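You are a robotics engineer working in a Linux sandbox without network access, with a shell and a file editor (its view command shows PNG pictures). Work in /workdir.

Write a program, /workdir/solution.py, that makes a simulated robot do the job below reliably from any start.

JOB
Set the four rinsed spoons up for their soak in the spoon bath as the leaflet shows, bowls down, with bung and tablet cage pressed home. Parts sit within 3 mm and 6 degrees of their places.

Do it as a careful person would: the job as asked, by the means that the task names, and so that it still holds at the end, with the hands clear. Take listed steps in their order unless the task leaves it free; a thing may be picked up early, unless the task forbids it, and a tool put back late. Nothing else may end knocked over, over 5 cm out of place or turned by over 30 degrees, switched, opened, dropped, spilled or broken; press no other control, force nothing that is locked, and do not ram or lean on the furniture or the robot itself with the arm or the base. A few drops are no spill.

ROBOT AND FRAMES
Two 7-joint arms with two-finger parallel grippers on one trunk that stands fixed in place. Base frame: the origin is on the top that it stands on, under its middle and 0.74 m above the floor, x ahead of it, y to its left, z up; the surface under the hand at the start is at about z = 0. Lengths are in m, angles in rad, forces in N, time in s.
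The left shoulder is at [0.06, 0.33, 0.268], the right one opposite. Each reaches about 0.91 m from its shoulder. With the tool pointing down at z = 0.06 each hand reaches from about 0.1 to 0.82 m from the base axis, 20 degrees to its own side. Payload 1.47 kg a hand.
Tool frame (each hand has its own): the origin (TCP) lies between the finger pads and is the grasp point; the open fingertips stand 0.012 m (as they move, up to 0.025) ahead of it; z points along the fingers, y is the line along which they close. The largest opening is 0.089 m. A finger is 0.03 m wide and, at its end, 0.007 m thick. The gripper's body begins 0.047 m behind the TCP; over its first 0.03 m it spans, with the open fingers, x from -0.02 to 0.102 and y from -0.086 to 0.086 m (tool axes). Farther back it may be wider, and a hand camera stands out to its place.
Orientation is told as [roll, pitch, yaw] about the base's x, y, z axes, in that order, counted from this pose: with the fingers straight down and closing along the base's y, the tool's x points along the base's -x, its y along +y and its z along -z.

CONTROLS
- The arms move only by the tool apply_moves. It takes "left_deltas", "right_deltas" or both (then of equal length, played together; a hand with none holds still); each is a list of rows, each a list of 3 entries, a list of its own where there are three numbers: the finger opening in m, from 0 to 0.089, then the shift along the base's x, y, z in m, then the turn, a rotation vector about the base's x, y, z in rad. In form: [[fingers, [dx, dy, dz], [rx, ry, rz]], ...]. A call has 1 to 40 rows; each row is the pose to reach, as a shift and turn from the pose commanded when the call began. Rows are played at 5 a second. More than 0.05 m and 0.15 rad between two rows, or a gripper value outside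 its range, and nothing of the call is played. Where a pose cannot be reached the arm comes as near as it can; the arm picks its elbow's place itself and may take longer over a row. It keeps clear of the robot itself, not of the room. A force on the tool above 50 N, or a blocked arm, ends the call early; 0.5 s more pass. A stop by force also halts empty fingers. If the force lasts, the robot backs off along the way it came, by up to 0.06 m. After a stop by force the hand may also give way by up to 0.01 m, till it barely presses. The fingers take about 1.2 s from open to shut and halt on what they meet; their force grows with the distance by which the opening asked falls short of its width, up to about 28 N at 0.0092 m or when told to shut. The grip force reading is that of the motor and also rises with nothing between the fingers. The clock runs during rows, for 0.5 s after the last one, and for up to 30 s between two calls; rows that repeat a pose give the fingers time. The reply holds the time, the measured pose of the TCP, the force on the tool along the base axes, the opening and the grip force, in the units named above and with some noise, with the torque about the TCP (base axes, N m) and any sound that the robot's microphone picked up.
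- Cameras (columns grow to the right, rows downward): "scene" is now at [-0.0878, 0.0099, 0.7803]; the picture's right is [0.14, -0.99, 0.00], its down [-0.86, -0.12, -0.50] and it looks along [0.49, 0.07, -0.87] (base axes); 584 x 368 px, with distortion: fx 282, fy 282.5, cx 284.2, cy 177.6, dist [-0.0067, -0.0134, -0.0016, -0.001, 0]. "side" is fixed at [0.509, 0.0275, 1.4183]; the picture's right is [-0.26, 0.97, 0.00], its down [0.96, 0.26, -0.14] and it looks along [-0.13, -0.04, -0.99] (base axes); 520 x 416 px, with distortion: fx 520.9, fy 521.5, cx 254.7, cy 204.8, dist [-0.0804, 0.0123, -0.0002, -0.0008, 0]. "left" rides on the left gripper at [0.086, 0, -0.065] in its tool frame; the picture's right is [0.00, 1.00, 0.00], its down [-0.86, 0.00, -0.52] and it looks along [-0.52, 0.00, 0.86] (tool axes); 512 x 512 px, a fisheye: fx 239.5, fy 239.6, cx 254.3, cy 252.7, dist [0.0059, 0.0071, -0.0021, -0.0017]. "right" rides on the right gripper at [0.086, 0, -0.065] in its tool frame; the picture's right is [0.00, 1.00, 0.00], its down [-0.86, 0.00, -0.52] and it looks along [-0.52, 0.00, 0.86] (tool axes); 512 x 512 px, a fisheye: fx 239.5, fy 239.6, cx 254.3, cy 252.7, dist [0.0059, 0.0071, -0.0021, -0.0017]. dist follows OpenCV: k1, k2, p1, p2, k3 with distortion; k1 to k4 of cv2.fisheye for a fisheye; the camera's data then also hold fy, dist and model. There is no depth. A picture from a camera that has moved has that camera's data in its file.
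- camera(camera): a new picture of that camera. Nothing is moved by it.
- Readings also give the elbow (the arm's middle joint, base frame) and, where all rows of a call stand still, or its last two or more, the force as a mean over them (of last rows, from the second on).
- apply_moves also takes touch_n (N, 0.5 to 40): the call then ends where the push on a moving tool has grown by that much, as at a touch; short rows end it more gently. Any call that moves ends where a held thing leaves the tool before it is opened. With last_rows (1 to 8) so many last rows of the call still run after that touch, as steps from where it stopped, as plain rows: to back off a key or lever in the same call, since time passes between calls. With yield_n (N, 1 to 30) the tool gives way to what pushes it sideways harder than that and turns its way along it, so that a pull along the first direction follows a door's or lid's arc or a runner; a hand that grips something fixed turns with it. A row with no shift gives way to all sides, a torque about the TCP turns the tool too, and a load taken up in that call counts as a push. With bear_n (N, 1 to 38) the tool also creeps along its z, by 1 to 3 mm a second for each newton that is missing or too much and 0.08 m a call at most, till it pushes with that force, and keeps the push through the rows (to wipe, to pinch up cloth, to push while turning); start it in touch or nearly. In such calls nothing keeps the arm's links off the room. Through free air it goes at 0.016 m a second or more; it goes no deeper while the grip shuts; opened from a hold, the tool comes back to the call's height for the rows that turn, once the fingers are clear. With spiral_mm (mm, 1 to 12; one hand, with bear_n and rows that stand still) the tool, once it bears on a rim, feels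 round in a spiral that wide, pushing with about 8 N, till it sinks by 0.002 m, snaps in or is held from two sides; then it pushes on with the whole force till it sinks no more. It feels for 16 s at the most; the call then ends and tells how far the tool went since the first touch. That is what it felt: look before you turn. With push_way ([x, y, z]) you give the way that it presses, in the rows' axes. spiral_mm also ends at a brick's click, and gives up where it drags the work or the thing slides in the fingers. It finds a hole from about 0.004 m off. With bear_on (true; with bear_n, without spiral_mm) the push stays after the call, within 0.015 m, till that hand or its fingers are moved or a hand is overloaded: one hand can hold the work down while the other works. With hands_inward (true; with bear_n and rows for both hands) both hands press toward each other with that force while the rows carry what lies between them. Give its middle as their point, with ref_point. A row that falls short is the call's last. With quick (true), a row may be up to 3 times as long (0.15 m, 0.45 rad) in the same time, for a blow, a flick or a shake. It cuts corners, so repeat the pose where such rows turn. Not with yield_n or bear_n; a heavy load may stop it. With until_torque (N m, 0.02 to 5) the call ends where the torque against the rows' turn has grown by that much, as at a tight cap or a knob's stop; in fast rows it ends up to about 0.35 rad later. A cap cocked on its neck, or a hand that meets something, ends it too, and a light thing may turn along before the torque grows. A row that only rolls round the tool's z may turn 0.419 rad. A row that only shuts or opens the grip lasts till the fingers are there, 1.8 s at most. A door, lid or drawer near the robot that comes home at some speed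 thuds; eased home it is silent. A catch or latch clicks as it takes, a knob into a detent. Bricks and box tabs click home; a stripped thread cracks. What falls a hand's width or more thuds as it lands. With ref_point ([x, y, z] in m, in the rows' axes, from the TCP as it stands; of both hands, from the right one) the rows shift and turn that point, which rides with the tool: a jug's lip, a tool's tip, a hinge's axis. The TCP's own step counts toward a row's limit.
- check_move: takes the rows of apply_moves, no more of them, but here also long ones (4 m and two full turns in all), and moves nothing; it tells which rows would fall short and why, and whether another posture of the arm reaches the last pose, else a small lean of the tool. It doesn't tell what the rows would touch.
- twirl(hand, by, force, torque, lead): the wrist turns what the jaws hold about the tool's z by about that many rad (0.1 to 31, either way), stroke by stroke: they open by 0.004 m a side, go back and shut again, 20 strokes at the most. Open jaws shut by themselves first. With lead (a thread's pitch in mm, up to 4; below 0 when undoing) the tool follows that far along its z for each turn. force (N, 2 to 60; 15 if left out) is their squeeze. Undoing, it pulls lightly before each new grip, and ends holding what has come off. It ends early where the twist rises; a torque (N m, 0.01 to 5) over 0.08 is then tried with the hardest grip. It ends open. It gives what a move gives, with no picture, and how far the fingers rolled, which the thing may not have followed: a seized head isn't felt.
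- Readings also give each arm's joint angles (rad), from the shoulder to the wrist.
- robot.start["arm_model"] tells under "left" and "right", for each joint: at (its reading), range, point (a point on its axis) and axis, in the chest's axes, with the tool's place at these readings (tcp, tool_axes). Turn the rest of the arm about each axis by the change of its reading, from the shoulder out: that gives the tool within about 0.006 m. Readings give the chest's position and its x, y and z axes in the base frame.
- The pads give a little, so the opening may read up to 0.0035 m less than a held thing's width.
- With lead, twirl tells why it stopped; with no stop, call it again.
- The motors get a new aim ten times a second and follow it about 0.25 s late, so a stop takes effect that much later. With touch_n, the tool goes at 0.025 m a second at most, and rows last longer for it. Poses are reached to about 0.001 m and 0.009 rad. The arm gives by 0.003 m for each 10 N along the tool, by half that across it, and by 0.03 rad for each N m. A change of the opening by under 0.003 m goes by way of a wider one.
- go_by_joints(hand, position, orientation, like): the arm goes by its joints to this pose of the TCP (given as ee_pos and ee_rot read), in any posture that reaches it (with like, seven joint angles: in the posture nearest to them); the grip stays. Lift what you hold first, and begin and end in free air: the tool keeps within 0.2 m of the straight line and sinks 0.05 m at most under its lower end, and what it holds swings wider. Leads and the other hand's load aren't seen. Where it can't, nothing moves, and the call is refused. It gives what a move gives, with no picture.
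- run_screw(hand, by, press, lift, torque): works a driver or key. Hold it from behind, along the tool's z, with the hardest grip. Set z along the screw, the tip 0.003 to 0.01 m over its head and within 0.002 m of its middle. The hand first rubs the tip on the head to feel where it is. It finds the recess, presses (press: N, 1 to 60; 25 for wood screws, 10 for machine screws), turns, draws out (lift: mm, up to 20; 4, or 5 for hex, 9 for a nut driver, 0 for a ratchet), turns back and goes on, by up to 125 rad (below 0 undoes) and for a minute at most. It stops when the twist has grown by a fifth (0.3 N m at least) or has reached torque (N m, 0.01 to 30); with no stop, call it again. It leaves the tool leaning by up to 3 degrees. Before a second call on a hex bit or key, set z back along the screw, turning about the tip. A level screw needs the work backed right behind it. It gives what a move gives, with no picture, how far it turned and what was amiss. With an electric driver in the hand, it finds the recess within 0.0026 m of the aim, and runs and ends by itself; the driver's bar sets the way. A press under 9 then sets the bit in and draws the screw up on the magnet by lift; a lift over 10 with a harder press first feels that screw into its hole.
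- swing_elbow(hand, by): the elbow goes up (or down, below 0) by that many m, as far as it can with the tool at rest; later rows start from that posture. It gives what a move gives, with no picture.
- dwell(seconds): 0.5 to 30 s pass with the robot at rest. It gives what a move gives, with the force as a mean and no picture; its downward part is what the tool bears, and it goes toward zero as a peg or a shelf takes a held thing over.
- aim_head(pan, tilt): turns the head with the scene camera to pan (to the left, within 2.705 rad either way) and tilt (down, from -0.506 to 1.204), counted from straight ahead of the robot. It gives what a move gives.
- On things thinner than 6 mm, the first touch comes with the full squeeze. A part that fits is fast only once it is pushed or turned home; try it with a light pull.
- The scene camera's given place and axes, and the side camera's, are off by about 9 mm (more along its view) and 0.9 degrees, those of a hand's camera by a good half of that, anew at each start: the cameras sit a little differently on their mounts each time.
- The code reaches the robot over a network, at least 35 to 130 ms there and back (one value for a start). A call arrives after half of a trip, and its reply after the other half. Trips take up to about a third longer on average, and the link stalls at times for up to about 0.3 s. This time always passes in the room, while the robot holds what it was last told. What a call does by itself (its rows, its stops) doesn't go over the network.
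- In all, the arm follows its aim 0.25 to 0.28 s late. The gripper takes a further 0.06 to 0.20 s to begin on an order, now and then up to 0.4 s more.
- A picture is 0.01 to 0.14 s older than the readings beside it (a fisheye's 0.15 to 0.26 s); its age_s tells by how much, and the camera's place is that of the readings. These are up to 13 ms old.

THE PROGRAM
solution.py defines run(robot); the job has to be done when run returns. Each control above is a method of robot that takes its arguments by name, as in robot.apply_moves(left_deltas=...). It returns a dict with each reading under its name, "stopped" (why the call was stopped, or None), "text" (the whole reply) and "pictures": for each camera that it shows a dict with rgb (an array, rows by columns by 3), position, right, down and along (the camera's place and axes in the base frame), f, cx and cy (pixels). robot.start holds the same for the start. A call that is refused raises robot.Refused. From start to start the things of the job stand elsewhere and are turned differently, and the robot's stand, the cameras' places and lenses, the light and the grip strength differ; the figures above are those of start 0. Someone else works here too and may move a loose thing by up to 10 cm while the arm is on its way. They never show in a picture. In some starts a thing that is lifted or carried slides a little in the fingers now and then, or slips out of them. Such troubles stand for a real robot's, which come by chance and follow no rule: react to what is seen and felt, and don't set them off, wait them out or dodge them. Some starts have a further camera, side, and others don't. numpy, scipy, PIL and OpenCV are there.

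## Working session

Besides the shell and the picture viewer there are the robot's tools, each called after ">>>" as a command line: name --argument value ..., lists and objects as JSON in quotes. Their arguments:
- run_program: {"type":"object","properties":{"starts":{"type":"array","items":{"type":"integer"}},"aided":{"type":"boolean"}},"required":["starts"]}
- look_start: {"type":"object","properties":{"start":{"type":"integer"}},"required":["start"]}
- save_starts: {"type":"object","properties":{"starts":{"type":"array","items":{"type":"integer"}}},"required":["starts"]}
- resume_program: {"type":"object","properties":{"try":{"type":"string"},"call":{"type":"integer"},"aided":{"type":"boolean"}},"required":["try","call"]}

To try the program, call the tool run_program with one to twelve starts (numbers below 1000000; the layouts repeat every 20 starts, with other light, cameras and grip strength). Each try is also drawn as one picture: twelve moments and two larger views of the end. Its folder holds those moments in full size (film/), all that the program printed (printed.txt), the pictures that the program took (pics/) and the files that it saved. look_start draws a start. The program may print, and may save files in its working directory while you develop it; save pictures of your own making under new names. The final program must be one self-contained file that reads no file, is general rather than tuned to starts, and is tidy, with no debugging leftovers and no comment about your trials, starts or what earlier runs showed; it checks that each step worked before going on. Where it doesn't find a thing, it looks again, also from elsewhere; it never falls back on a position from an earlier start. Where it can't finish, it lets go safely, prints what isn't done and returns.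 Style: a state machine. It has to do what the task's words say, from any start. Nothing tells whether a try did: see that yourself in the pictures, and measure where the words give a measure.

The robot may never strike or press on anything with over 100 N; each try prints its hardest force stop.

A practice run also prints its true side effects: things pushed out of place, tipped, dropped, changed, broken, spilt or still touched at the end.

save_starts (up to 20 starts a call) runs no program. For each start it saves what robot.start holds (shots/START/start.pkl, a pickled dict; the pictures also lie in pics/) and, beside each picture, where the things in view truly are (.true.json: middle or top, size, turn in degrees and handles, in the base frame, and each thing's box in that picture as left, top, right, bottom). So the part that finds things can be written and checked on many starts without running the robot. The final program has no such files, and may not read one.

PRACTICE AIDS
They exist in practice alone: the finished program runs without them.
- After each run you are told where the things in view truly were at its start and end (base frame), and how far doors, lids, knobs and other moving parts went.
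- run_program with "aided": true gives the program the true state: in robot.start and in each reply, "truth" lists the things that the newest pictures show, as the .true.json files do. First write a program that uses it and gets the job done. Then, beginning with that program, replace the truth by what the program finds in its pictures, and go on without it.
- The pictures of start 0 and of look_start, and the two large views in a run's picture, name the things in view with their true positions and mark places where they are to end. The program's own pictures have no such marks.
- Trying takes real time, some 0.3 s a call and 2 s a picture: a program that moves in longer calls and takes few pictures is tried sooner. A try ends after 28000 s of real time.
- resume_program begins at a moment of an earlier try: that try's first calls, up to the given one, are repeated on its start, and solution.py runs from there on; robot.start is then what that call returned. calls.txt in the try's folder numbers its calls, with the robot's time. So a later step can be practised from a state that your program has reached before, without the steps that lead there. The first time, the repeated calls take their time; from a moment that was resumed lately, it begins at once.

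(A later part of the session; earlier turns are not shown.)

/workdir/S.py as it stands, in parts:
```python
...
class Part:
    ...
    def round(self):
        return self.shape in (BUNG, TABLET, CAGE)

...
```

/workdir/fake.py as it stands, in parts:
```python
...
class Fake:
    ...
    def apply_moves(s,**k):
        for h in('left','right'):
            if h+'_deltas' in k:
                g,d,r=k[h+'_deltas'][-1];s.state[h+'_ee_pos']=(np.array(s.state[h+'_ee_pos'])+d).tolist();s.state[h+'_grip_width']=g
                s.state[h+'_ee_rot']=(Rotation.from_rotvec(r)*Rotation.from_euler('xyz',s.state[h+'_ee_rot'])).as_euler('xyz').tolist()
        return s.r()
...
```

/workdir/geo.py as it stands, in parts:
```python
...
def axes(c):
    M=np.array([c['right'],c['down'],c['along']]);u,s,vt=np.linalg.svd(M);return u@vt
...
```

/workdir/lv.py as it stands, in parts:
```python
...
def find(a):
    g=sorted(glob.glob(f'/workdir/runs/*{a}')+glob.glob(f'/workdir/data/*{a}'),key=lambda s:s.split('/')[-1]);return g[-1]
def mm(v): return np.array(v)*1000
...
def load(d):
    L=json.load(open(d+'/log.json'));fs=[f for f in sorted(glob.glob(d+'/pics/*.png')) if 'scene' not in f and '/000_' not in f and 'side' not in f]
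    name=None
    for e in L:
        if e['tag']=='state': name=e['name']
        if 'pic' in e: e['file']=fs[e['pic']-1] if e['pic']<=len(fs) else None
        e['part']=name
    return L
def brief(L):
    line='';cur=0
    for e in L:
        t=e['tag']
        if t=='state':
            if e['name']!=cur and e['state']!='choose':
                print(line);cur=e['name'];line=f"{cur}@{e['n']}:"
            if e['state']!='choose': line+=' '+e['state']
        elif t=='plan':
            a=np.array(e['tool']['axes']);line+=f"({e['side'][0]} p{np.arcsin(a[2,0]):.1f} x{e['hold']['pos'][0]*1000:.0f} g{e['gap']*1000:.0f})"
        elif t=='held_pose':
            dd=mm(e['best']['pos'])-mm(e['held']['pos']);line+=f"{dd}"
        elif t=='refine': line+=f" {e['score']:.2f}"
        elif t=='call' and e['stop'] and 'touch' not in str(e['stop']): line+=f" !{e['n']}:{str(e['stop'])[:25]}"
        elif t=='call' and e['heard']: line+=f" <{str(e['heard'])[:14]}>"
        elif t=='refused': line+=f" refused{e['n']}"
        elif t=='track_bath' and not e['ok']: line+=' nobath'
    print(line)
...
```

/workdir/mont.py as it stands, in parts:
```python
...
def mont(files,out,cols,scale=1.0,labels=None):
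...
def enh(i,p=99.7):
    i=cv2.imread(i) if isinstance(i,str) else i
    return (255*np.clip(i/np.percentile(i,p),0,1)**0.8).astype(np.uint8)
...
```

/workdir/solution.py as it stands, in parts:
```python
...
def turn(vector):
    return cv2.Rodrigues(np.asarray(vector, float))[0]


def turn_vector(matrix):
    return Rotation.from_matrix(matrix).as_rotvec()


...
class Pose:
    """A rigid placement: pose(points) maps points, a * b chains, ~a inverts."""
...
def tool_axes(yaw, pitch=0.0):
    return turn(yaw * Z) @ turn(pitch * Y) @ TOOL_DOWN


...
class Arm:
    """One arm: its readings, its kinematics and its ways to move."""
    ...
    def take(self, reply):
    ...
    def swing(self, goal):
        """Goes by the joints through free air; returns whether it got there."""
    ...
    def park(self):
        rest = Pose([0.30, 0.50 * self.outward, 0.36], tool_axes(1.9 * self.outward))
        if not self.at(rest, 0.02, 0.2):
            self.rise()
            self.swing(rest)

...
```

```bash
cd /workdir; python3 lv.py 016_start0 | cut -c1-600
```

```text
None@0: survey
bung@101: reach(r p0.0 x0 g14) 0.54 0.57 grip carry align[-0.4  0.5  0.1] insert !131:stopped in row 9 (right h release verify 0.34
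tablet@137: reach(r p0.0 x0 g21) 0.53 0.59 grip carry align[-0.5  0.3 -0.1] insert !167:stopped in row 10 (right  release verify 0.50
tablet cage@172: reach(l p0.0 x0 g4) 0.71 0.76 grip carry align[ 0.1 -0.7  0.1] insert !206:stopped in row 10 (left h !207:stopped in row 3 (left ha release verify 0.67
blue comb@212: reach(l p0.0 x0 g7) 0.66 0.67 grip carry align[ 0.7  0.7 -0.1] insert !242:stopped in row 19 (left h release verify 0.64
white comb@247: reach(l p0.0 x0 g30) 0.49 0.54 grip carry align[ 0.2  1.1 -0.3] insert !277:stopped in row 20 (left h release verify 0.54
white spoon@282: reach(r p0.0 x12 g23) 0.56 0.56 grip carry align[-0.4  0.5 -0.6] insert !314:stopped in row 13 (right  release verify 0.64
first brown spoon@319: reach(r p0.0 x12 g7) 0.66 0.64 grip carry align[-0.2  0.1 -0.3] insert !349:stopped in row 13 (right  release verify 0.69
second brown spoon@354: reach(r p0.0 x12 g23) 0.66 0.65 grip carry align[-0.1  0.  -0.1] insert !384:stopped in row 13 (right  release verify 0.68
red spoon@389: reach(r p0.0 x12 g34) 0.73 0.71 grip carry align[ 0.1  0.2 -1. ] insert !420:stopped in row 12 (right  release verify 0.71
weight bar@425: reach(l p0.0 x0 g10) 0.46 0.55 grip carry align[0.7 0.4 0.2] insert !456:stopped in row 8 (left ha carry align[-0.1 -0.   0. ] insert !468:stopped in row 6 (left ha carry align[ 0.1  0.  -0.1] insert !479:stopped in row 6 (left ha carry align[-0.2  0.  -0.3] insert !491:stopped in row 8 (left ha carry align[-0.5  0.2  0.1] insert !503:stopped in row 7 (left ha carry align[-0.4 -0.2  0.1] insert !515:stopped in row 5 (left ha carry align[ 0.7  0.2 -0.2] insert !527:stopped in row 8 (left ha carry align[ 0.3 -0.2  0.1] insert !538:stopped in row 9 (left ha carry align[ 0.9  0.  -
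```

```bash
cd /workdir; sed -i "s/'touch' not in str(e\['stop'\])/'touch_n' not in e['opt']/" lv.py; python3 lv.py 016_start0 | cut -c1-150|head -10; python3 lv.py 016_start0 425 480 | cut -c1-220; grep -c . runs/016_start0/calls.txt; python3 - <<'E'
from lv import *
L=load(find('016_start0'))
for e in L:
    if e['tag']=='call' and 'touch_n' in e['opt'] and e['part']=='weight bar': print(e['n'],mm(e['pos']),e['F'],e['T'],e['stop'])
E
```

```text
None@0: survey
bung@101: reach(r p0.0 x0 g14) 0.54 0.57 grip carry align[-0.4  0.5  0.1] insert <snap> release verify 0.34
tablet@137: reach(r p0.0 x0 g21) 0.53 0.59 grip carry align[-0.5  0.3 -0.1] insert release verify 0.50
tablet cage@172: reach(l p0.0 x0 g4) 0.71 0.76 grip carry align[ 0.1 -0.7  0.1] insert <snap> !207:stopped in row 3 (left ha release verify 0.67
blue comb@212: reach(l p0.0 x0 g7) 0.66 0.67 grip carry align[ 0.7  0.7 -0.1] insert release verify 0.64
white comb@247: reach(l p0.0 x0 g30) 0.49 0.54 grip carry align[ 0.2  1.1 -0.3] insert release verify 0.54
white spoon@282: reach(r p0.0 x12 g23) 0.56 0.56 grip carry align[-0.4  0.5 -0.6] insert release verify 0.64
first brown spoon@319: reach(r p0.0 x12 g7) 0.66 0.64 grip carry align[-0.2  0.1 -0.3] insert release verify 0.69
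second brown spoon@354: reach(r p0.0 x12 g23) 0.66 0.65 grip carry align[-0.1  0.  -0.1] insert release verify 0.68
425 pic 77 r | spoon bat [282.  21.  26.] y-108.0 t0 f0 | red dosin [260. -45.  36.] y-18.0 t180 f25
   bath True [282.1  20.7  -0.9] y-107.6 t0.1
   refine red spoon [259.4 -45.3  23.6] y-17.8 t0.1 0.71
425 == choose red spoon [259.4 -45.3  23.6] y-17.8 t0.1
425 == reach weight bar [367.4 308.3   0. ] y165.2 t0.0
426 apply r t539 [272.2 -47.9 277.7] [0.0, 0.0, 2.83] w59.5 [0.5 0.5 0.5]
427 go_by r t542 [ 299.6 -499.5  360.4] [0.0, 0.0, -1.9] w59.5 [-0.2  0.4  0.4]
428 check every row is in reach
429 check every row is in reach
   plan left [367.4 308.3  39. ] [ 0.  0. 39.] gap 10
430 apply l t545 [369.9 306.8 216.9] [-0.01, -0.0, 2.88] w26.1 [ 0.8 -1.1  0.1]
431 apply l t546 [366.6 306.9 149.1] [0.01, -0.0, 2.88] w26.1 [0.1 0.6 0.7]
433 pic 78 l | spoon bat [282.  21.  26.] y-108.0 t0 f0 | steel wei [367. 308.  19.] y-15.0 t0 f0
   refine weight bar [365.3 308.6  -0.1] y165.5 t0.0 0.46
434 apply l t550 [363.3 309.5  89.1] [-0.0, 0.0, 2.88] w26.1 [0.8 1.1 1. ] {'touch_n': 5}
436 pic 79 l | spoon bat [282.  21.  26.] y-108.0 t0 f0 | steel wei [367. 308.  19.] y-15.0 t0 f0
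   refine weight bar [365.7 308.8  -0.1] y165.8 t0.1 0.55
436 == grip weight bar [365.7 308.8  -0.1] y165.8 t0.1
437 apply l t552 [366.1 308.7  72.9] [-0.0, 0.0, 2.9] w26.1 [-0.1 -0.3  0.8]
438 apply l t554 [366.  308.7  72.9] [-0.0, 0.0, 2.89] w26.1 [ 0.5 -0.5  0.2]
439 apply l t555 [365.4 309.3  38. ] [0.0, -0.01, 2.89] w26.1 [ 0.  -0.3 -0.3] {'touch_n': 4}
440 apply l t556 [365.3 309.4  37.2] [-0.0, 0.0, 2.89] w26.1 [0.6 0.8 0. ]
441 apply l t557 [366.2 308.   39.3] [-0.0, 0.0, 2.89] w26.1 [0.  0.2 0.4]
442 apply l t558 [365.9 309.1  38.3] [-0.0, 0.0, 2.89] w26.1 [-0.2  0.5 -0.4]
443 apply l t560 [365.9 309.1  38.3] [-0.0, 0.0, 2.89] w8.3 [-0.1  0.3 -0.2]
444 apply l t560 [365.9 309.1  38.3] [-0.0, 0.0, 2.89] w8.3 [-0.1 -0.6 -1.2]
444 == carry weight bar 
445 apply l t562 [366.9 308.6 123.7] [-0.0, 0.0, 2.89] w8.3 [ 0.2 -0.2 -2.5]
446 check every row is in reach
447 apply l t566 [263.2  25.1 123.4] [0.0, 0.0, 1.27] w8.3 [ 0.2  0.5 -1.7]
447 == align weight bar 
449 pic 80 l | spoon bat [282.  21.  26.] y-108.0 t0 f0 | steel wei [263.  24. 104.] y-107.0 t0 f85
   bath True [281.4  21.4  -0.3] y-107.6 t0.1
450 apply l t568 [266.6  27.  104.3] [0.0, -0.0, 1.26] w8.3 [-0.1 -0.4 -2.7]
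452 pic 81 l | spoon bat [282.  21.  26.] y-108.0 t0 f0 | steel wei [266.  26.  85.] y-108.0 t0 f66
   bath True [281.4  21.1  -0.2] y-107.6 t0.0
   held [-0.1  0.  39.2] [ 0.6  0.4 39.4]
452 == insert weight bar 
453 apply l t571 [265.2  27.9  96.2] [-0.0, 0.0, 1.26] w8.3 [-0.5  0.8 -2.2]
454 apply l t572 [265.6  27.2  96.5] [0.01, 0.01, 1.27] w8.3 [-0.2 -0.3 -1.7]
455 apply l t573 [266.5  27.3  97.3] [-0.0, 0.0, 1.26] w8.3 [ 0.1 -0.1 -1.9]
456 apply l t575 [265.8  26.   81.2] [-0.0, 0.0, 1.26] w8.3 [ 0.3  2.5 -1.7] {'touch_n': 4} stopped in row 8 (left hand): 
456 == carry weight bar 
457 apply l t576 [265.5  23.9 123.2] [-0.0, 0.0, 1.26] w8.3 [ 1.2  0.2 -1.6]
458 check every row is in reach
459 apply l t577 [266.2  27.7 123.7] [-0.0, 0.0, 1.26] w8.3 [ 0.5 -0.1 -1.7]
459 == align weight bar 
461 pic 82 l | spoon bat [282.  21.  26.] y-108.0 t0 f0 | steel wei [266.  26. 104.] y-108.0 t0 f85
   bath True [281.1  21.2  -0.2] y-107.7 t0.0
462 apply l t579 [265.4  26.3 105.6] [-0.0, 0.0, 1.26] w8.3 [ 0.3  0.6 -1.8]
464 pic 83 l | spoon bat [282.  21.  26.] y-108.0 t0 f0 | steel wei [265.  25.  86.] y-108.0 t0 f67
   bath True [281.   21.3  -0.2] y-107.7 t0.0
   held [ 0.6  0.4 39.4] [ 0.5  0.3 39.4]
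464 == insert weight bar 
465 apply l t582 [264.8  27.   96.1] [0.01, 0.01, 1.26] w8.3 [ 0.4 -0.1 -1.8]
466 apply l t583 [266.3  28.5  95.6] [-0.0, 0.0, 1.26] w8.3 [ 0.   0.3 -1.6]
467 apply l t584 [265.9  27.   96.9] [0.0, 0.01, 1.26] w8.3 [ 0.5 -0.4 -2.4]
468 apply l t586 [264.5  27.8  86.6] [-0.0, 0.01, 1.25] w8.3 [ 0.4  0.1 -2.5] {'touch_n': 4} stopped in row 6 (left hand): 
468 == carry weight bar 
469 apply l t587 [265.   28.6 124.3] [-0.0, 0.01, 1.26] w8.3 [ 0.2  0.2 -2.4]
470 check every row is in reach
470 == align weight bar 
472 pic 84 l | spoon bat [282.  21.  26.] y-108.0 t0 f0 | steel wei [265.  27. 105.] y-108.0 t1 f85
   bath True [281.1  21.2  -0.2] y-107.7 t0.0
473 apply l t590 [265.5  25.5 104.1] [0.0, 0.01, 1.26] w8.3 [-0.9 -0.3 -1.5]
475 pic 85 l | spoon bat [282.  21.  26.] y-108.0 t0 f0 | steel wei [265.  24.  85.] y-108.0 t1 f65
   bath True [281.   21.2  -0. ] y-107.7 t0.0
   held [ 0.5  0.3 39.4] [ 0.7  0.4 39.4]
475 == insert weight bar 
476 apply l t592 [265.4  28.5  95.7] [-0.0, 0.01, 1.26] w8.3 [-0.1 -0.1 -2.2]
477 apply l t594 [266.2  28.9  97.4] [0.0, 0.0, 1.26] w8.3 [ 0.4 -0.5 -2. ]
478 apply l t594 [265.3  29.   95.8] [0.01, 0.01, 1.27] w8.3 [ 0.1 -0.4 -1.2]
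479 apply l t596 [265.5  28.7  87.1] [0.0, -0.0, 1.26] w8.3 [ 0.3  0.3 -1.9] {'touch_n': 4} stopped in row 6 (left hand): 
479 == carry weight bar 
480 apply l t597 [266.5  30.  124.3] [-0.0, 0.01, 1.26] w8.3 [ 0.6  0.6 -1.8]
606
434 [363.3 309.5  89.1] [0.8, 1.1, 1.0] [-0.03, 0.01, -0.02] None
439 [365.4 309.3  38. ] [0.0, -0.3, -0.3] [0.0, 0.02, 0.0] None
456 [265.8  26.   81.2] [0.3, 2.5, -1.7] [0.04, 0.0, 0.0] stopped in row 8 (left hand): the force on the tool changed by as much as was asked; the commanded pose now lies on the row's line, as far along as the tool got
468 [264.5  27.8  86.6] [0.4, 0.1, -2.5] [0.01, -0.06, -0.06] stopped in row 6 (left hand): the force on the tool changed by as much as was asked; the commanded pose now lies on the row's line, as far along as the tool got
479 [265.5  28.7  87.1] [0.3, 0.3, -1.9] [0.03, -0.03, 0.06] stopped in row 6 (left hand): the force on the tool changed by as much as was asked; the commanded pose now lies on the row's line, as far along as the tool got
491 [264.7  25.9  82.1] [0.2, 0.2, -1.9] [-0.03, -0.01, 0.01] stopped in row 8 (left hand): the force on the tool changed by as much as was asked; the commanded pose now lies on the row's line, as far along as the tool got
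503 [264.5  27.5  80.4] [0.1, -0.2, -1.7] [-0.01, 0.01, -0.05] stopped in row 7 (left hand): the force on the tool changed by as much as was asked; the commanded pose now lies on the row's line, as far along as the tool got
515 [263.   23.3  89.4] [-0.7, -0.8, -2.4] [-0.01, 0.0, -0.01] stopped in row 5 (left hand): the force on the tool changed by as much as was asked; the commanded pose now lies on the row's line, as far along as the tool got
527 [263.7  26.   78.4] [-0.1, -0.1, -1.7] [0.04, -0.02, 0.02] stopped in row 8 (left hand): the force on the tool changed by as much as was asked; the commanded pose now lies on the row's line, as far along as the tool got
538 [263.4  26.9  78.6] [1.3, 2.2, -3.2] [0.09, -0.08, -0.06] stopped in row 9 (left hand): the force on the tool changed by as much as was asked; the commanded pose now lies on the row's line, as far along as the tool got
549 [263.3  29.   83.8] [-1.2, -2.6, -3.4] [-0.16, 0.01, -0.05] stopped in row 6 (left hand): the force on the tool changed by as much as was asked; the commanded pose now lies on the row's line, as far along as the tool got
560 [263.3  27.4  79.1] [0.5, -0.2, -0.9] [-0.1, 0.01, -0.11] stopped in row 7 (left hand): the force on the tool changed by as much as was asked; the commanded pose now lies on the row's line, as far along as the tool got
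570 [263.4  31.   91.8] [1.0, 0.5, -2.7] [-0.03, -0.04, -0.13] stopped in row 3 (left hand): the force on the tool changed by as much as was asked; the commanded pose now lies on the row's line, as far along as the tool got
582 [263.7  27.5  78.9] [-0.2, 0.4, -2.0] [0.01, -0.04, 0.02] stopped in row 8 (left hand): the force on the tool changed by as much as was asked; the commanded pose now lies on the row's line, as far along as the tool got
593 [263.2  29.7  77.3] [1.5, -0.7, -2.0] [0.03, -0.07, -0.13] stopped in row 9 (left hand): the force on the tool changed by as much as was asked; the commanded pose now lies on the row's line, as far along as the tool got
604 [262.1  29.6  76.6] [1.2, -0.8, -2.2] [-0.04, -0.06, -0.03] stopped in row 9 (left hand): the force on the tool changed by as much as was asked; the commanded pose now lies on the row's line, as far along as the tool got
```

```bash
cd /workdir; sed -n '452,457p' runs/016_start0/calls.txt | cut -c1-300; ls runs/016_start0; python3 - <<'E'
from lv import *
from mont import *
L=load(find('016_start0'))
P={e['pic']:e for e in L if 'pic' in e}
mont([enh(P[i]['file']) for i in (77,81)],'/tmp/a.png',2,1.8)
E
```

```text
452 569.2 s camera
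453 571.0 s apply_moves
454 572.0 s apply_moves
455 572.9 s apply_moves
456 575.0 s apply_moves
457 576.2 s apply_moves
calls.txt
clutter.npy
film
film.png
log.json
pics
printed.txt
solution.py
```

View /tmp/a.png

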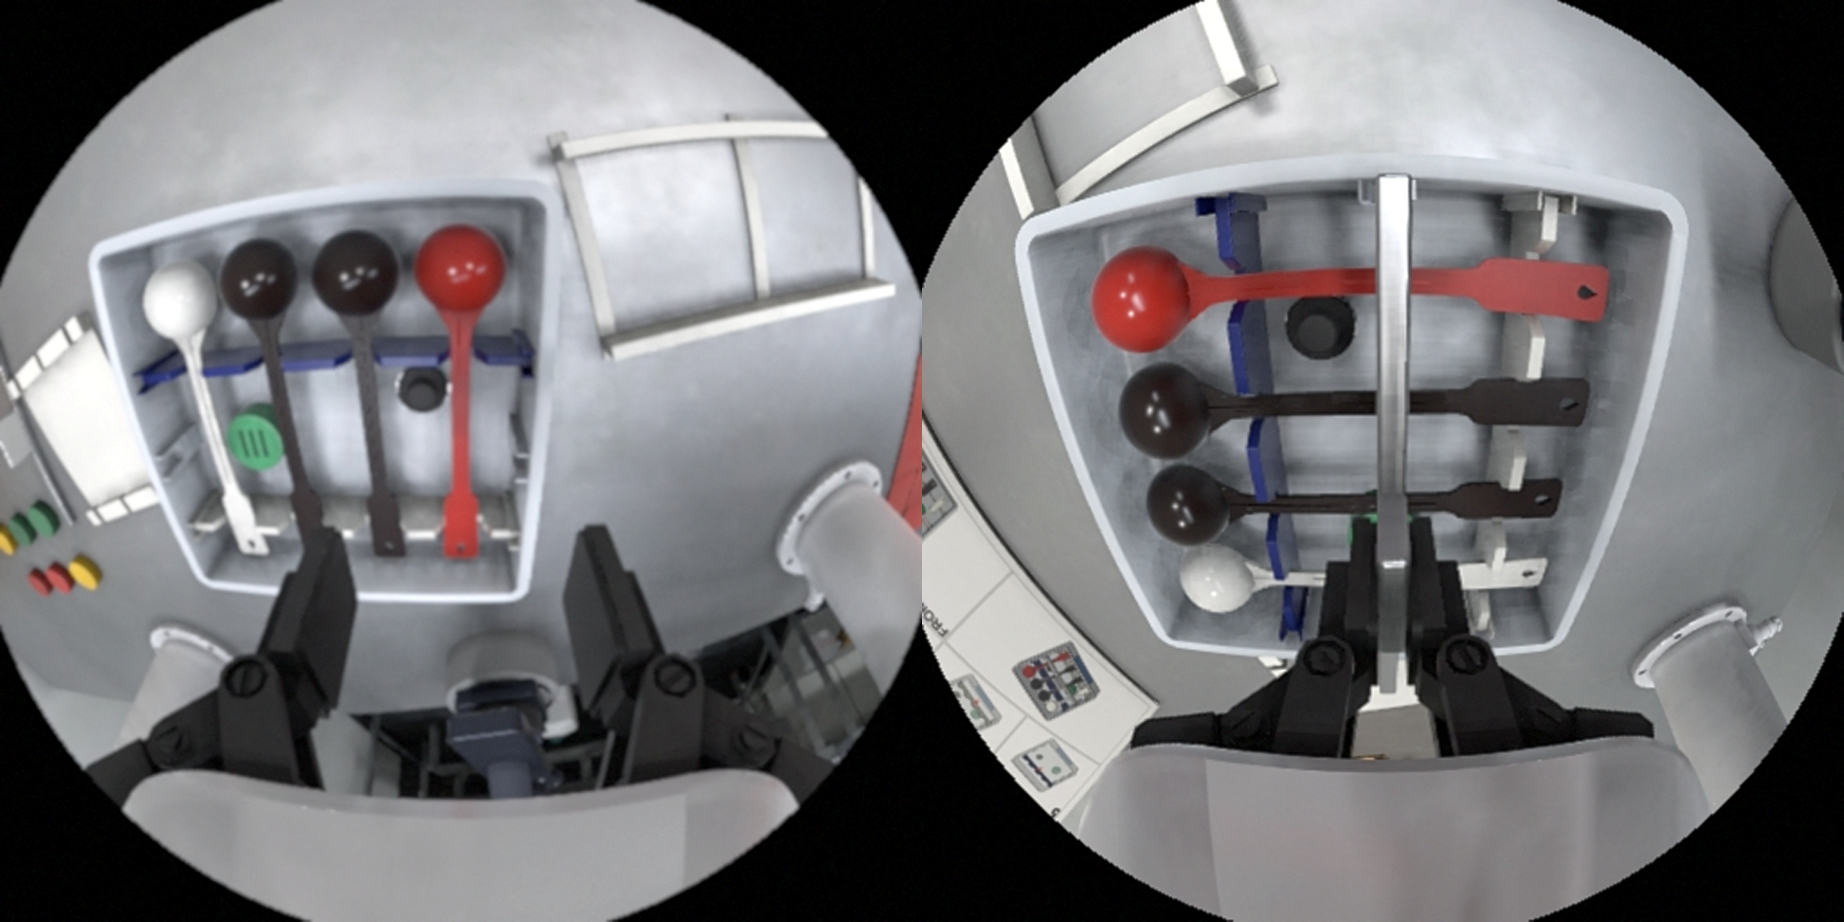

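```bash
cd /workdir; cp -r runs/016_start0 data/; cat > src/x3.py <<'E'

def run(robot):
    arm=Arm(robot,'left');Arm(robot,'right').park()
    g=Pose([0.3,0.03,0.16],tool_axes(1.26));arm.swing(g)
    cmd=g;out=[]
    def go(tag,steps,rest=0,**o):
        nonlocal cmd
        rows=[[0.089,list(map(float,s[:3])),list(map(float,s[3:]))] for s in steps];rows+=rows[-1:]*rest
        arm.take(robot.apply_moves(left_deltas=rows,**o));s=np.array(steps[-1],float)
        cmd=Pose(cmd.pos+s[:3],turn(s[3:])@cmd.axes)
        out.append((tag,(s*1000).tolist(),((arm.tool.pos-cmd.pos)*1000).tolist(),(turn_vector(arm.tool.axes@cmd.axes.T)*1000).tolist(),arm.joints.tolist()))
    z=np.zeros(6);rng=np.random.default_rng(0)
    for i in range(4): go('zero',[z])
    for i in range(6): go('tiny',[np.r_[rng.normal(size=3)*1e-4,0,0,0]],1)
    for i in range(8): go('small',[np.r_[rng.normal(size=3)*1e-3,0,0,0]],1)
    for i in range(8): go('x.5',[np.r_[5e-4,0,0,0,0,0]],1)
    for i in range(8): go('-x.5',[np.r_[-5e-4,0,0,0,0,0]],1)
    for rep in range(2):
        for i in range(8): go('down',[np.r_[0,0,-.003,0,0,0]],0,touch_n=4)
        go('up',[np.r_[0,0,.012,0,0,0],np.r_[0,0,.024,0,0,0]]);go('zero',[z],3)
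    for rep in range(5):
        go('down8',[np.r_[0,0,-.003*k,0,0,0] for k in range(1,9)],0,touch_n=4)
        go('up',[np.r_[0,0,.012,0,0,0],np.r_[0,0,.024,0,0,0]])
    import json;json.dump(out,open('out.json','w'))
E
cat src/[a-d]_*.py src/x3.py > solution.py
```

```text
(no output)
```

>>> run_program --starts '[0]' --aided true

```text
start 0: the program ran to its end; ended at 71 s after 66 calls; force stops 0; side effects: none; picture: runs/017_start0/film.png
truly, at the start (base frame, m): spoon bath middle [0.282, 0.022, 0.026], turned -107.0 degrees; sterilising tablet middle [0.466, -0.031, 0.007], turned -120.0 degrees; blue comb middle [0.334, 0.18, 0.021], turned 0.0 degrees; white comb middle [0.334, 0.225, 0.021], turned 0.0 degrees; steel weight bar middle [0.367, 0.308, 0.019], turned -15.0 degrees; white dosing spoon middle [0.334, -0.207, 0.034], turned 0.0 degrees; brown dosing spoon middle [0.334, -0.317, 0.034], turned 0.0 degrees; brown dosing spoon middle [0.334, -0.152, 0.034], turned 0.0 degrees; red dosing spoon middle [0.334, -0.262, 0.034], turned 0.0 degrees; drain bung middle [0.515, -0.161, 0.008], turned 136.0 degrees; tablet cage middle [0.591, 0.338, 0.009], turned 83.0 degrees; handle board middle [0.449, 0.435, 0.089], turned 0.0 degrees; short divider middle [0.449, 0.475, 0.037], turned 0.0 degrees; short divider middle [0.449, 0.515, 0.037], turned 0.0 degrees; green bottle cap middle [0.286, 0.38, 0.008], turned 90.0 degrees; green bottle cap middle [0.286, 0.45, 0.008], turned 90.0 degrees
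truly, at the end (base frame, m): spoon bath middle [0.282, 0.022, 0.026], turned -107.0 degrees; sterilising tablet middle [0.466, -0.031, 0.007], turned -120.0 degrees; blue comb middle [0.334, 0.18, 0.021], turned 0.0 degrees; white comb middle [0.334, 0.225, 0.021], turned 0.0 degrees; steel weight bar middle [0.367, 0.308, 0.019], turned -15.0 degrees; white dosing spoon middle [0.334, -0.207, 0.034], turned 0.0 degrees; brown dosing spoon middle [0.334, -0.317, 0.034], turned 0.0 degrees; brown dosing spoon middle [0.334, -0.152, 0.034], turned 0.0 degrees; red dosing spoon middle [0.334, -0.262, 0.034], turned 0.0 degrees; drain bung middle [0.515, -0.161, 0.008], turned 136.0 degrees; tablet cage middle [0.591, 0.338, 0.009], turned 83.0 degrees; red gift box left lid wing middle [0.32, -0.455, 0.002], turned to 0.0 degrees (shut 90.0, open 0.0); red gift box lid middle [0.317, -0.57, 0.002], turned to -0.0 degrees (shut 90.0, open 0.0); spoon soak leaflet middle [0.669, 0.04, 0.133], turned -93.0 degrees; red gift box left back ear middle [0.228, -0.444, 0.002], turned to 0.0 degrees (shut 90.0, open 0.0); red gift box back wall middle [0.228, -0.57, 0.002], turned to -0.0 degrees (shut 90.0, open 0.0)
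truly, parts that move: red gift box left lid wing turns from 90 (shut) to 0 (open) degrees: 0 at the start, 0 to 0 on the way, 0 at the end; red gift box lid turns from 90 (shut) to 0 (open) degrees: -0 at the start, -0 to -0 on the way, -0 at the end; red gift box left back ear turns from 90 (shut) to 0 (open) degrees: 0 at the start, 0 to 0 on the way, 0 at the end; red gift box back wall turns from 90 (shut) to 0 (open) degrees: -0 at the start, -0 to -0 on the way, -0 at the end
```

```bash
cd /workdir; python3 - <<'E'
from lv import *
o=json.load(open(sorted(glob.glob('runs/*_start0'))[-1]+'/out.json'))
for t,s,e,r,q in o: print(t,np.array(s[:3]),np.array(e),np.array(r).round().astype(int))
E
```

```text
zero [0. 0. 0.] [-0.3 -0.3  0.1] [ 1 -3 -5]
zero [0. 0. 0.] [-0.3 -0.3  0. ] [ 1 -3 -5]
zero [0. 0. 0.] [-0.2 -0.3  0. ] [ 1 -3 -5]
zero [0. 0. 0.] [-0.2 -0.3  0. ] [ 1 -3 -5]
tiny [ 0.  -0.   0.1] [-0.1  0.9 -0.2] [ 1 -3 -5]
tiny [ 0.  -0.1  0. ] [-0.5 -0.1 -0.2] [ 1 -3 -5]
tiny [ 0.1  0.1 -0.1] [-0.6 -0.1 -0.1] [ 1 -3 -5]
tiny [-0.1 -0.1  0. ] [-0.4 -0.1 -0.1] [ 1 -3 -5]
tiny [-0.2 -0.  -0.1] [-0.2 -0.  -0. ] [ 1 -3 -5]
tiny [-0.1 -0.1 -0. ] [-0.1  0.   0. ] [ 1 -3 -5]
small [ 0.4  1.  -0.1] [-0.4  0.1  0.3] [ 1 -3 -5]
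small [ 1.4 -0.7  0.4] [ 0.6 -0.3 -0.3] [ 1 -3 -5]
small [ 0.9  0.1 -0.7] [-0.4 -0.4  0.5] [ 1 -3 -5]
small [-0.9 -0.5  0.2] [-0.6 -0.9  0.4] [ 1 -3 -5]
small [-1.  -0.2 -0.2] [-0.7 -1.   0.3] [ 1 -3 -5]
small [0.5 0.2 0.4] [-1.1 -1.1 -0.1] [ 1 -3 -5]
small [-0.7 -0.1  0.8] [-0.4 -1.1  0.3] [ 1 -3 -5]
small [ 1.5 -1.3  1.5] [-0.7  0.3  0.6] [ 1 -3 -5]
x.5 [0.5 0.  0. ] [ 0.   0.6 -0.5] [ 1 -3 -5]
x.5 [0.5 0.  0. ] [-0.6  0.5 -0.5] [ 1 -3 -5]
x.5 [0.5 0.  0. ] [-1.1  0.5 -0.5] [ 1 -3 -5]
x.5 [0.5 0.  0. ] [-0.7  0.6 -0.3] [ 1 -3 -5]
x.5 [0.5 0.  0. ] [-0.1 -0.4 -0.5] [ 1 -3 -5]
x.5 [0.5 0.  0. ] [-0.9  0.1 -0.2] [ 1 -3 -5]
x.5 [0.5 0.  0. ] [-0.4  0.3  0.9] [ 1 -3 -5]
x.5 [0.5 0.  0. ] [-1.   0.3  0.8] [ 1 -3 -5]
-x.5 [-0.5  0.   0. ] [-0.5  0.3  0.8] [ 1 -3 -5]
-x.5 [-0.5  0.   0. ] [ 0.1  0.5 -0.4] [ 1 -3 -5]
-x.5 [-0.5  0.   0. ] [ 0.6  0.5 -0.3] [ 1 -3 -5]
-x.5 [-0.5  0.   0. ] [0.  0.3 0.7] [ 1 -3 -5]
-x.5 [-0.5  0.   0. ] [0.6 1.4 0.7] [ 1 -3 -5]
-x.5 [-0.5  0.   0. ] [-0.1  0.1 -0.4] [ 1 -3 -5]
-x.5 [-0.5  0.   0. ] [-0.6  0.1 -0.4] [ 1 -3 -5]
-x.5 [-0.5  0.   0. ] [ 0.   0.2 -0.5] [ 1 -3 -5]
down [ 0.  0. -3.] [-0.8 -0.3  0. ] [ 1 -3 -5]
down [ 0.  0. -3.] [-0.8 -0.1  0.5] [ 1 -3 -5]
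down [ 0.  0. -3.] [-0.7 -0.2  0. ] [ 1 -3 -5]
down [ 0.  0. -3.] [ 0.4 -0.   0.6] [ 1 -3 -5]
down [ 0.  0. -3.] [-0.6 -0.1  0.5] [ 1 -3 -5]
down [ 0.  0. -3.] [0.1 0.2 1.3] [ 1 -3 -3]
down [ 0.  0. -3.] [0.1 0.1 0.6] [ 1 -3 -5]
down [ 0.  0. -3.] [ 0.1 -0.   1.3] [ 1 -3 -5]
up [ 0.  0. 24.] [-0.2  0.9  0.5] [-1 -4 -5]
zero [0. 0. 0.] [-0.1  1.3  0. ] [ 1 -3 -5]
down [ 0.  0. -3.] [0.1 0.2 1. ] [ 1 -3 -5]
down [ 0.  0. -3.] [ 0.1 -0.6  0.3] [ 1 -3 -5]
down [ 0.  0. -3.] [ 0.  -0.1  0.6] [ 1 -3 -5]
down [ 0.  0. -3.] [ 0.3 -0.7  1.1] [ 1 -3 -5]
down [ 0.  0. -3.] [ 0.6 -0.8 -0.6] [ 1 -3 -5]
down [ 0.  0. -3.] [ 0.  -0.7  0. ] [ 1 -3 -5]
down [ 0.  0. -3.] [ 0.2 -1.1 -0.8] [ 1 -3 -5]
down [ 0.  0. -3.] [ 0.1 -1.1 -0.7] [ 1 -3 -5]
up [ 0.  0. 24.] [-1.3  0.2 -0.7] [-1 -4 -5]
zero [0. 0. 0.] [-1.3  0.2 -0.9] [ 1 -3 -5]
down8 [  0.   0. -24.] [-0.8 -0.6  0.1] [ 1 -3 -5]
up [ 0.  0. 24.] [-0.9  0.5  0.6] [ 1 -4 -5]
down8 [  0.   0. -24.] [ 0.  -0.  -0.9] [ 1 -3 -3]
up [ 0.  0. 24.] [ 0.9 -0.9 -0.4] [-1 -4 -5]
down8 [  0.   0. -24.] [ 0.1 -0.6  0.4] [ 1 -3 -5]
up [ 0.  0. 24.] [-1.1  1.3  0.6] [-1 -4 -5]
down8 [  0.   0. -24.] [-0.3 -0.1 -0.4] [ 1 -3 -5]
up [ 0.  0. 24.] [-0.3  0.4  0.1] [-1 -4 -5]
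down8 [  0.   0. -24.] [-0.8 -0.4 -0.4] [ 1 -3 -5]
up [ 0.  0. 24.] [ 0.2  0.5 -0.3] [-1 -4 -5]
```

```bash
cd /workdir; python3 lv.py 016_start0 127 137 | cut -c1-200;python3 lv.py 016_start0 202 212 | cut -c1-200; python3 - <<'E'
from lv import *
L=load(find('016_start0'))
for e in L:
    if e['tag']=='call' and e['n'] in (132,207): print(e['n'],e['stop'],e['text'])
    if e['tag']=='call' and e['n'] in (167,242,277,314,349,384,420): print(e['n'],mm(e['pos']),e['F'])
E
cat src/press.py
```

```text
127 pic 36 r | spoon bat [282.  22.  26.] y-107.0 t0 f0 | drain bun [277. -27.  47.] y51.0 t0 f39
   bath True [282.5  21.5   0.5] y-107.1 t0.1
   held [ 0.1 -0.  32. ] [-0.4  0.5 32.1]
127 == insert bung 
128 apply r t172 [275.3 -29.4  61.1] [-0.0, 0.0, -1.91] w15.5 [-0.1  0.7  0.4]
129 apply r t173 [275.8 -29.3  62.4] [0.0, -0.01, -1.91] w15.5 [ 0.7 -0.1  0.8]
130 apply r t174 [275.7 -28.2  62.5] [0.0, -0.01, -1.91] w15.5 [-0.1  0.2  0.3]
131 apply r t177 [276.6 -29.5  39.2] [0.0, -0.0, -1.91] w15.5 [-0.3 -0.1 -1.9] {'touch_n': 4} stopped in row 9 (right hand): snap
132 apply r t179 [276.7 -29.4  39.2] [0.0, -0.0, -1.91] w15.5 [-5.5 -4.5 11.1] {'bear_n': 11}
132 == release bung 
133 apply r t180 [278.1 -29.2  39.5] [0.0, 0.0, -1.9] w24.4 [-0.2 -0.1  1.1]
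134 apply r t182 [276.4 -32.4 142. ] [0.0, 0.0, -1.9] w24.4 [ 0.  -0.1  0. ]
134 == verify bung 
135 apply r t184 [277.2 -31.3 162.1] [0.0, 0.0, -1.9] w60.2 [ 0.1  0.1 -0.8]
137 pic 37 r | spoon bat [283.  21.  26.] y-107.0 t0 f0 | drain bun [277. -29.  15.] y51.0 t0 f7
   bath True [283.1  20.7  -0. ] y-106.9 t0.1
   refine bung [277.7 -29.8   7. ] y-84.4 t0.1 0.34
137 == choose bung [277.7 -29.8   7. ] y-84.4 t0.1
137 == reach tablet [465.3 -31.9   0. ] y-0.0 t0.0
202 pic 46 l | spoon bat [283.  21.  26.] y-107.0 t0 f0 | tablet ca [280.  71.  46.] y74.0 t0 f37
   bath True [281.9  21.1   0.1] y-106.8 t0.1
   held [ 0.7 -0.  28.7] [ 0.8 -0.7 28.8]
202 == insert tablet cage 
203 apply l t268 [279.8  71.1  58. ] [0.0, -0.01, -2.24] w36.4 [0.2 0.3 0. ]
204 apply l t269 [281.1  71.1  57.9] [0.0, -0.0, -2.25] w36.4 [ 0.2 -0.3 -0.6]
205 apply l t270 [280.2  70.2  57.8] [0.0, -0.0, -2.24] w36.4 [ 0.1  0.1 -0.5]
206 apply l t273 [279.9  72.3  34.1] [0.0, -0.0, -2.24] w36.4 [-0.3 -0.5 -4. ] {'touch_n': 4} stopped in row 10 (left hand): snap
207 apply l t274 [281.2  70.5  30.8] [-0.0, -0.0, -2.25] w36.4 [ 0.6 -1.3 -1.9] {'bear_n': 11} stopped in row 3 (left hand): 
207 == release tablet cage 
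208 apply l t275 [280.1  72.1  35.2] [-0.0, -0.0, -2.24] w45.7 [ 0.6  0.2 -0.2]
209 apply l t277 [281.2  70.2 140.7] [-0.01, 0.0, -2.24] w45.7 [-0.2 -0.1 -0.4]
209 == verify tablet cage 
210 apply l t278 [281.3  69.9 159.6] [-0.01, 0.0, -2.24] w59.8 [ 0.4 -0.3 -0.7]
212 pic 47 l | spoon bat [283.  21.  26.] y-108.0 t0 f0 | tablet ca [282.  72.  15.] y73.0 t0 f6
   bath True [281.7  20.6  -0.1] y-107.6 t0.1
   refine tablet cage [281.   71.8   6.1] y70.9 t0.1 0.67
212 == choose tablet cage [281.   71.8   6.1] y70.9 t0.1
212 == reach blue comb [333.6 180.4   4. ] y-0.1 t0.0
132 None ["right joints allow a turn about the tool's z of: [3.316, -3.491]"]
167 [280.8  71.7  37.5] [0.7, -0.2, 0.4]
207 stopped in row 3 (left hand): the force on the tool passed its limit at 54 N (the readings are from after the stop); the commanded pose is now the measured one ["left joints allow a turn about the tool's z of: [4.712, -2.094]", 'stops so far: 1, the hardest at 54 N']
242 [314.9  10.9  43.7] [-0.6, 0.3, 0.3]
277 [218.6  41.6  41. ] [0.0, 0.3, 0.4]
314 [312.7  84.7  50.4] [0.1, -0.1, 1.2]
349 [300.7  39.2  48.3] [0.6, -0.2, 0.1]
384 [284.3  -5.6  49.1] [0.3, -0.1, 1.9]
420 [271.3 -48.9  49.2] [0.7, 0.6, 0.4]
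def run(robot):
    a=Arm(robot,'right') if robot.start['right_grip_width']<.06 and robot.start['right_ee_pos'][2]<.1 else Arm(robot,'left');a.grip=0.0
    def log(tag):
        r=a.reply;print(tag,(a.pos*1000).round(1),'w',round(a.width*1000,1),'F',a.force.round(1),'T',a.torque,[ (k,v) for k,v in r.items() if 'sound' in k or 'hear' in k],'|',r['stopped'])
    def tr(): print('    ',[(t['name'][:9],t['centre'],t['tilt'],t['foot_top_z']) for t in robot.camera(camera=a.side)['truth'] if t['name'] in('drain bung','spoon bath','tablet cage')])
    def dw(): a.take(robot.dwell(seconds=1.0))
    def down(d,n,**o): a.rows([[0.0,[0,0,-d*(i+1)/n],[0,0,0]] for i in range(n)],**o)
    down(.024,24,touch_n=1.5);log('touch');print(a.reply['text']);print(a.reply.keys());tr()
    for f in (2,4,7,10,14,20):
        a.rows([[0.0,[0,0,0],[0,0,0]]]*8,bear_n=f);log('bear%d'%f)
        if f==7: print(a.reply['text'])
        else: print([l for l in a.reply['text'].split('\n') if not l.startswith(('left','right','chest','head','time'))])
        dw();log('  dw')
        down(-.003-f*.0003,8);dw();log('  pull');tr()
        down(.008,12,touch_n=1.5);log('  touch')
```

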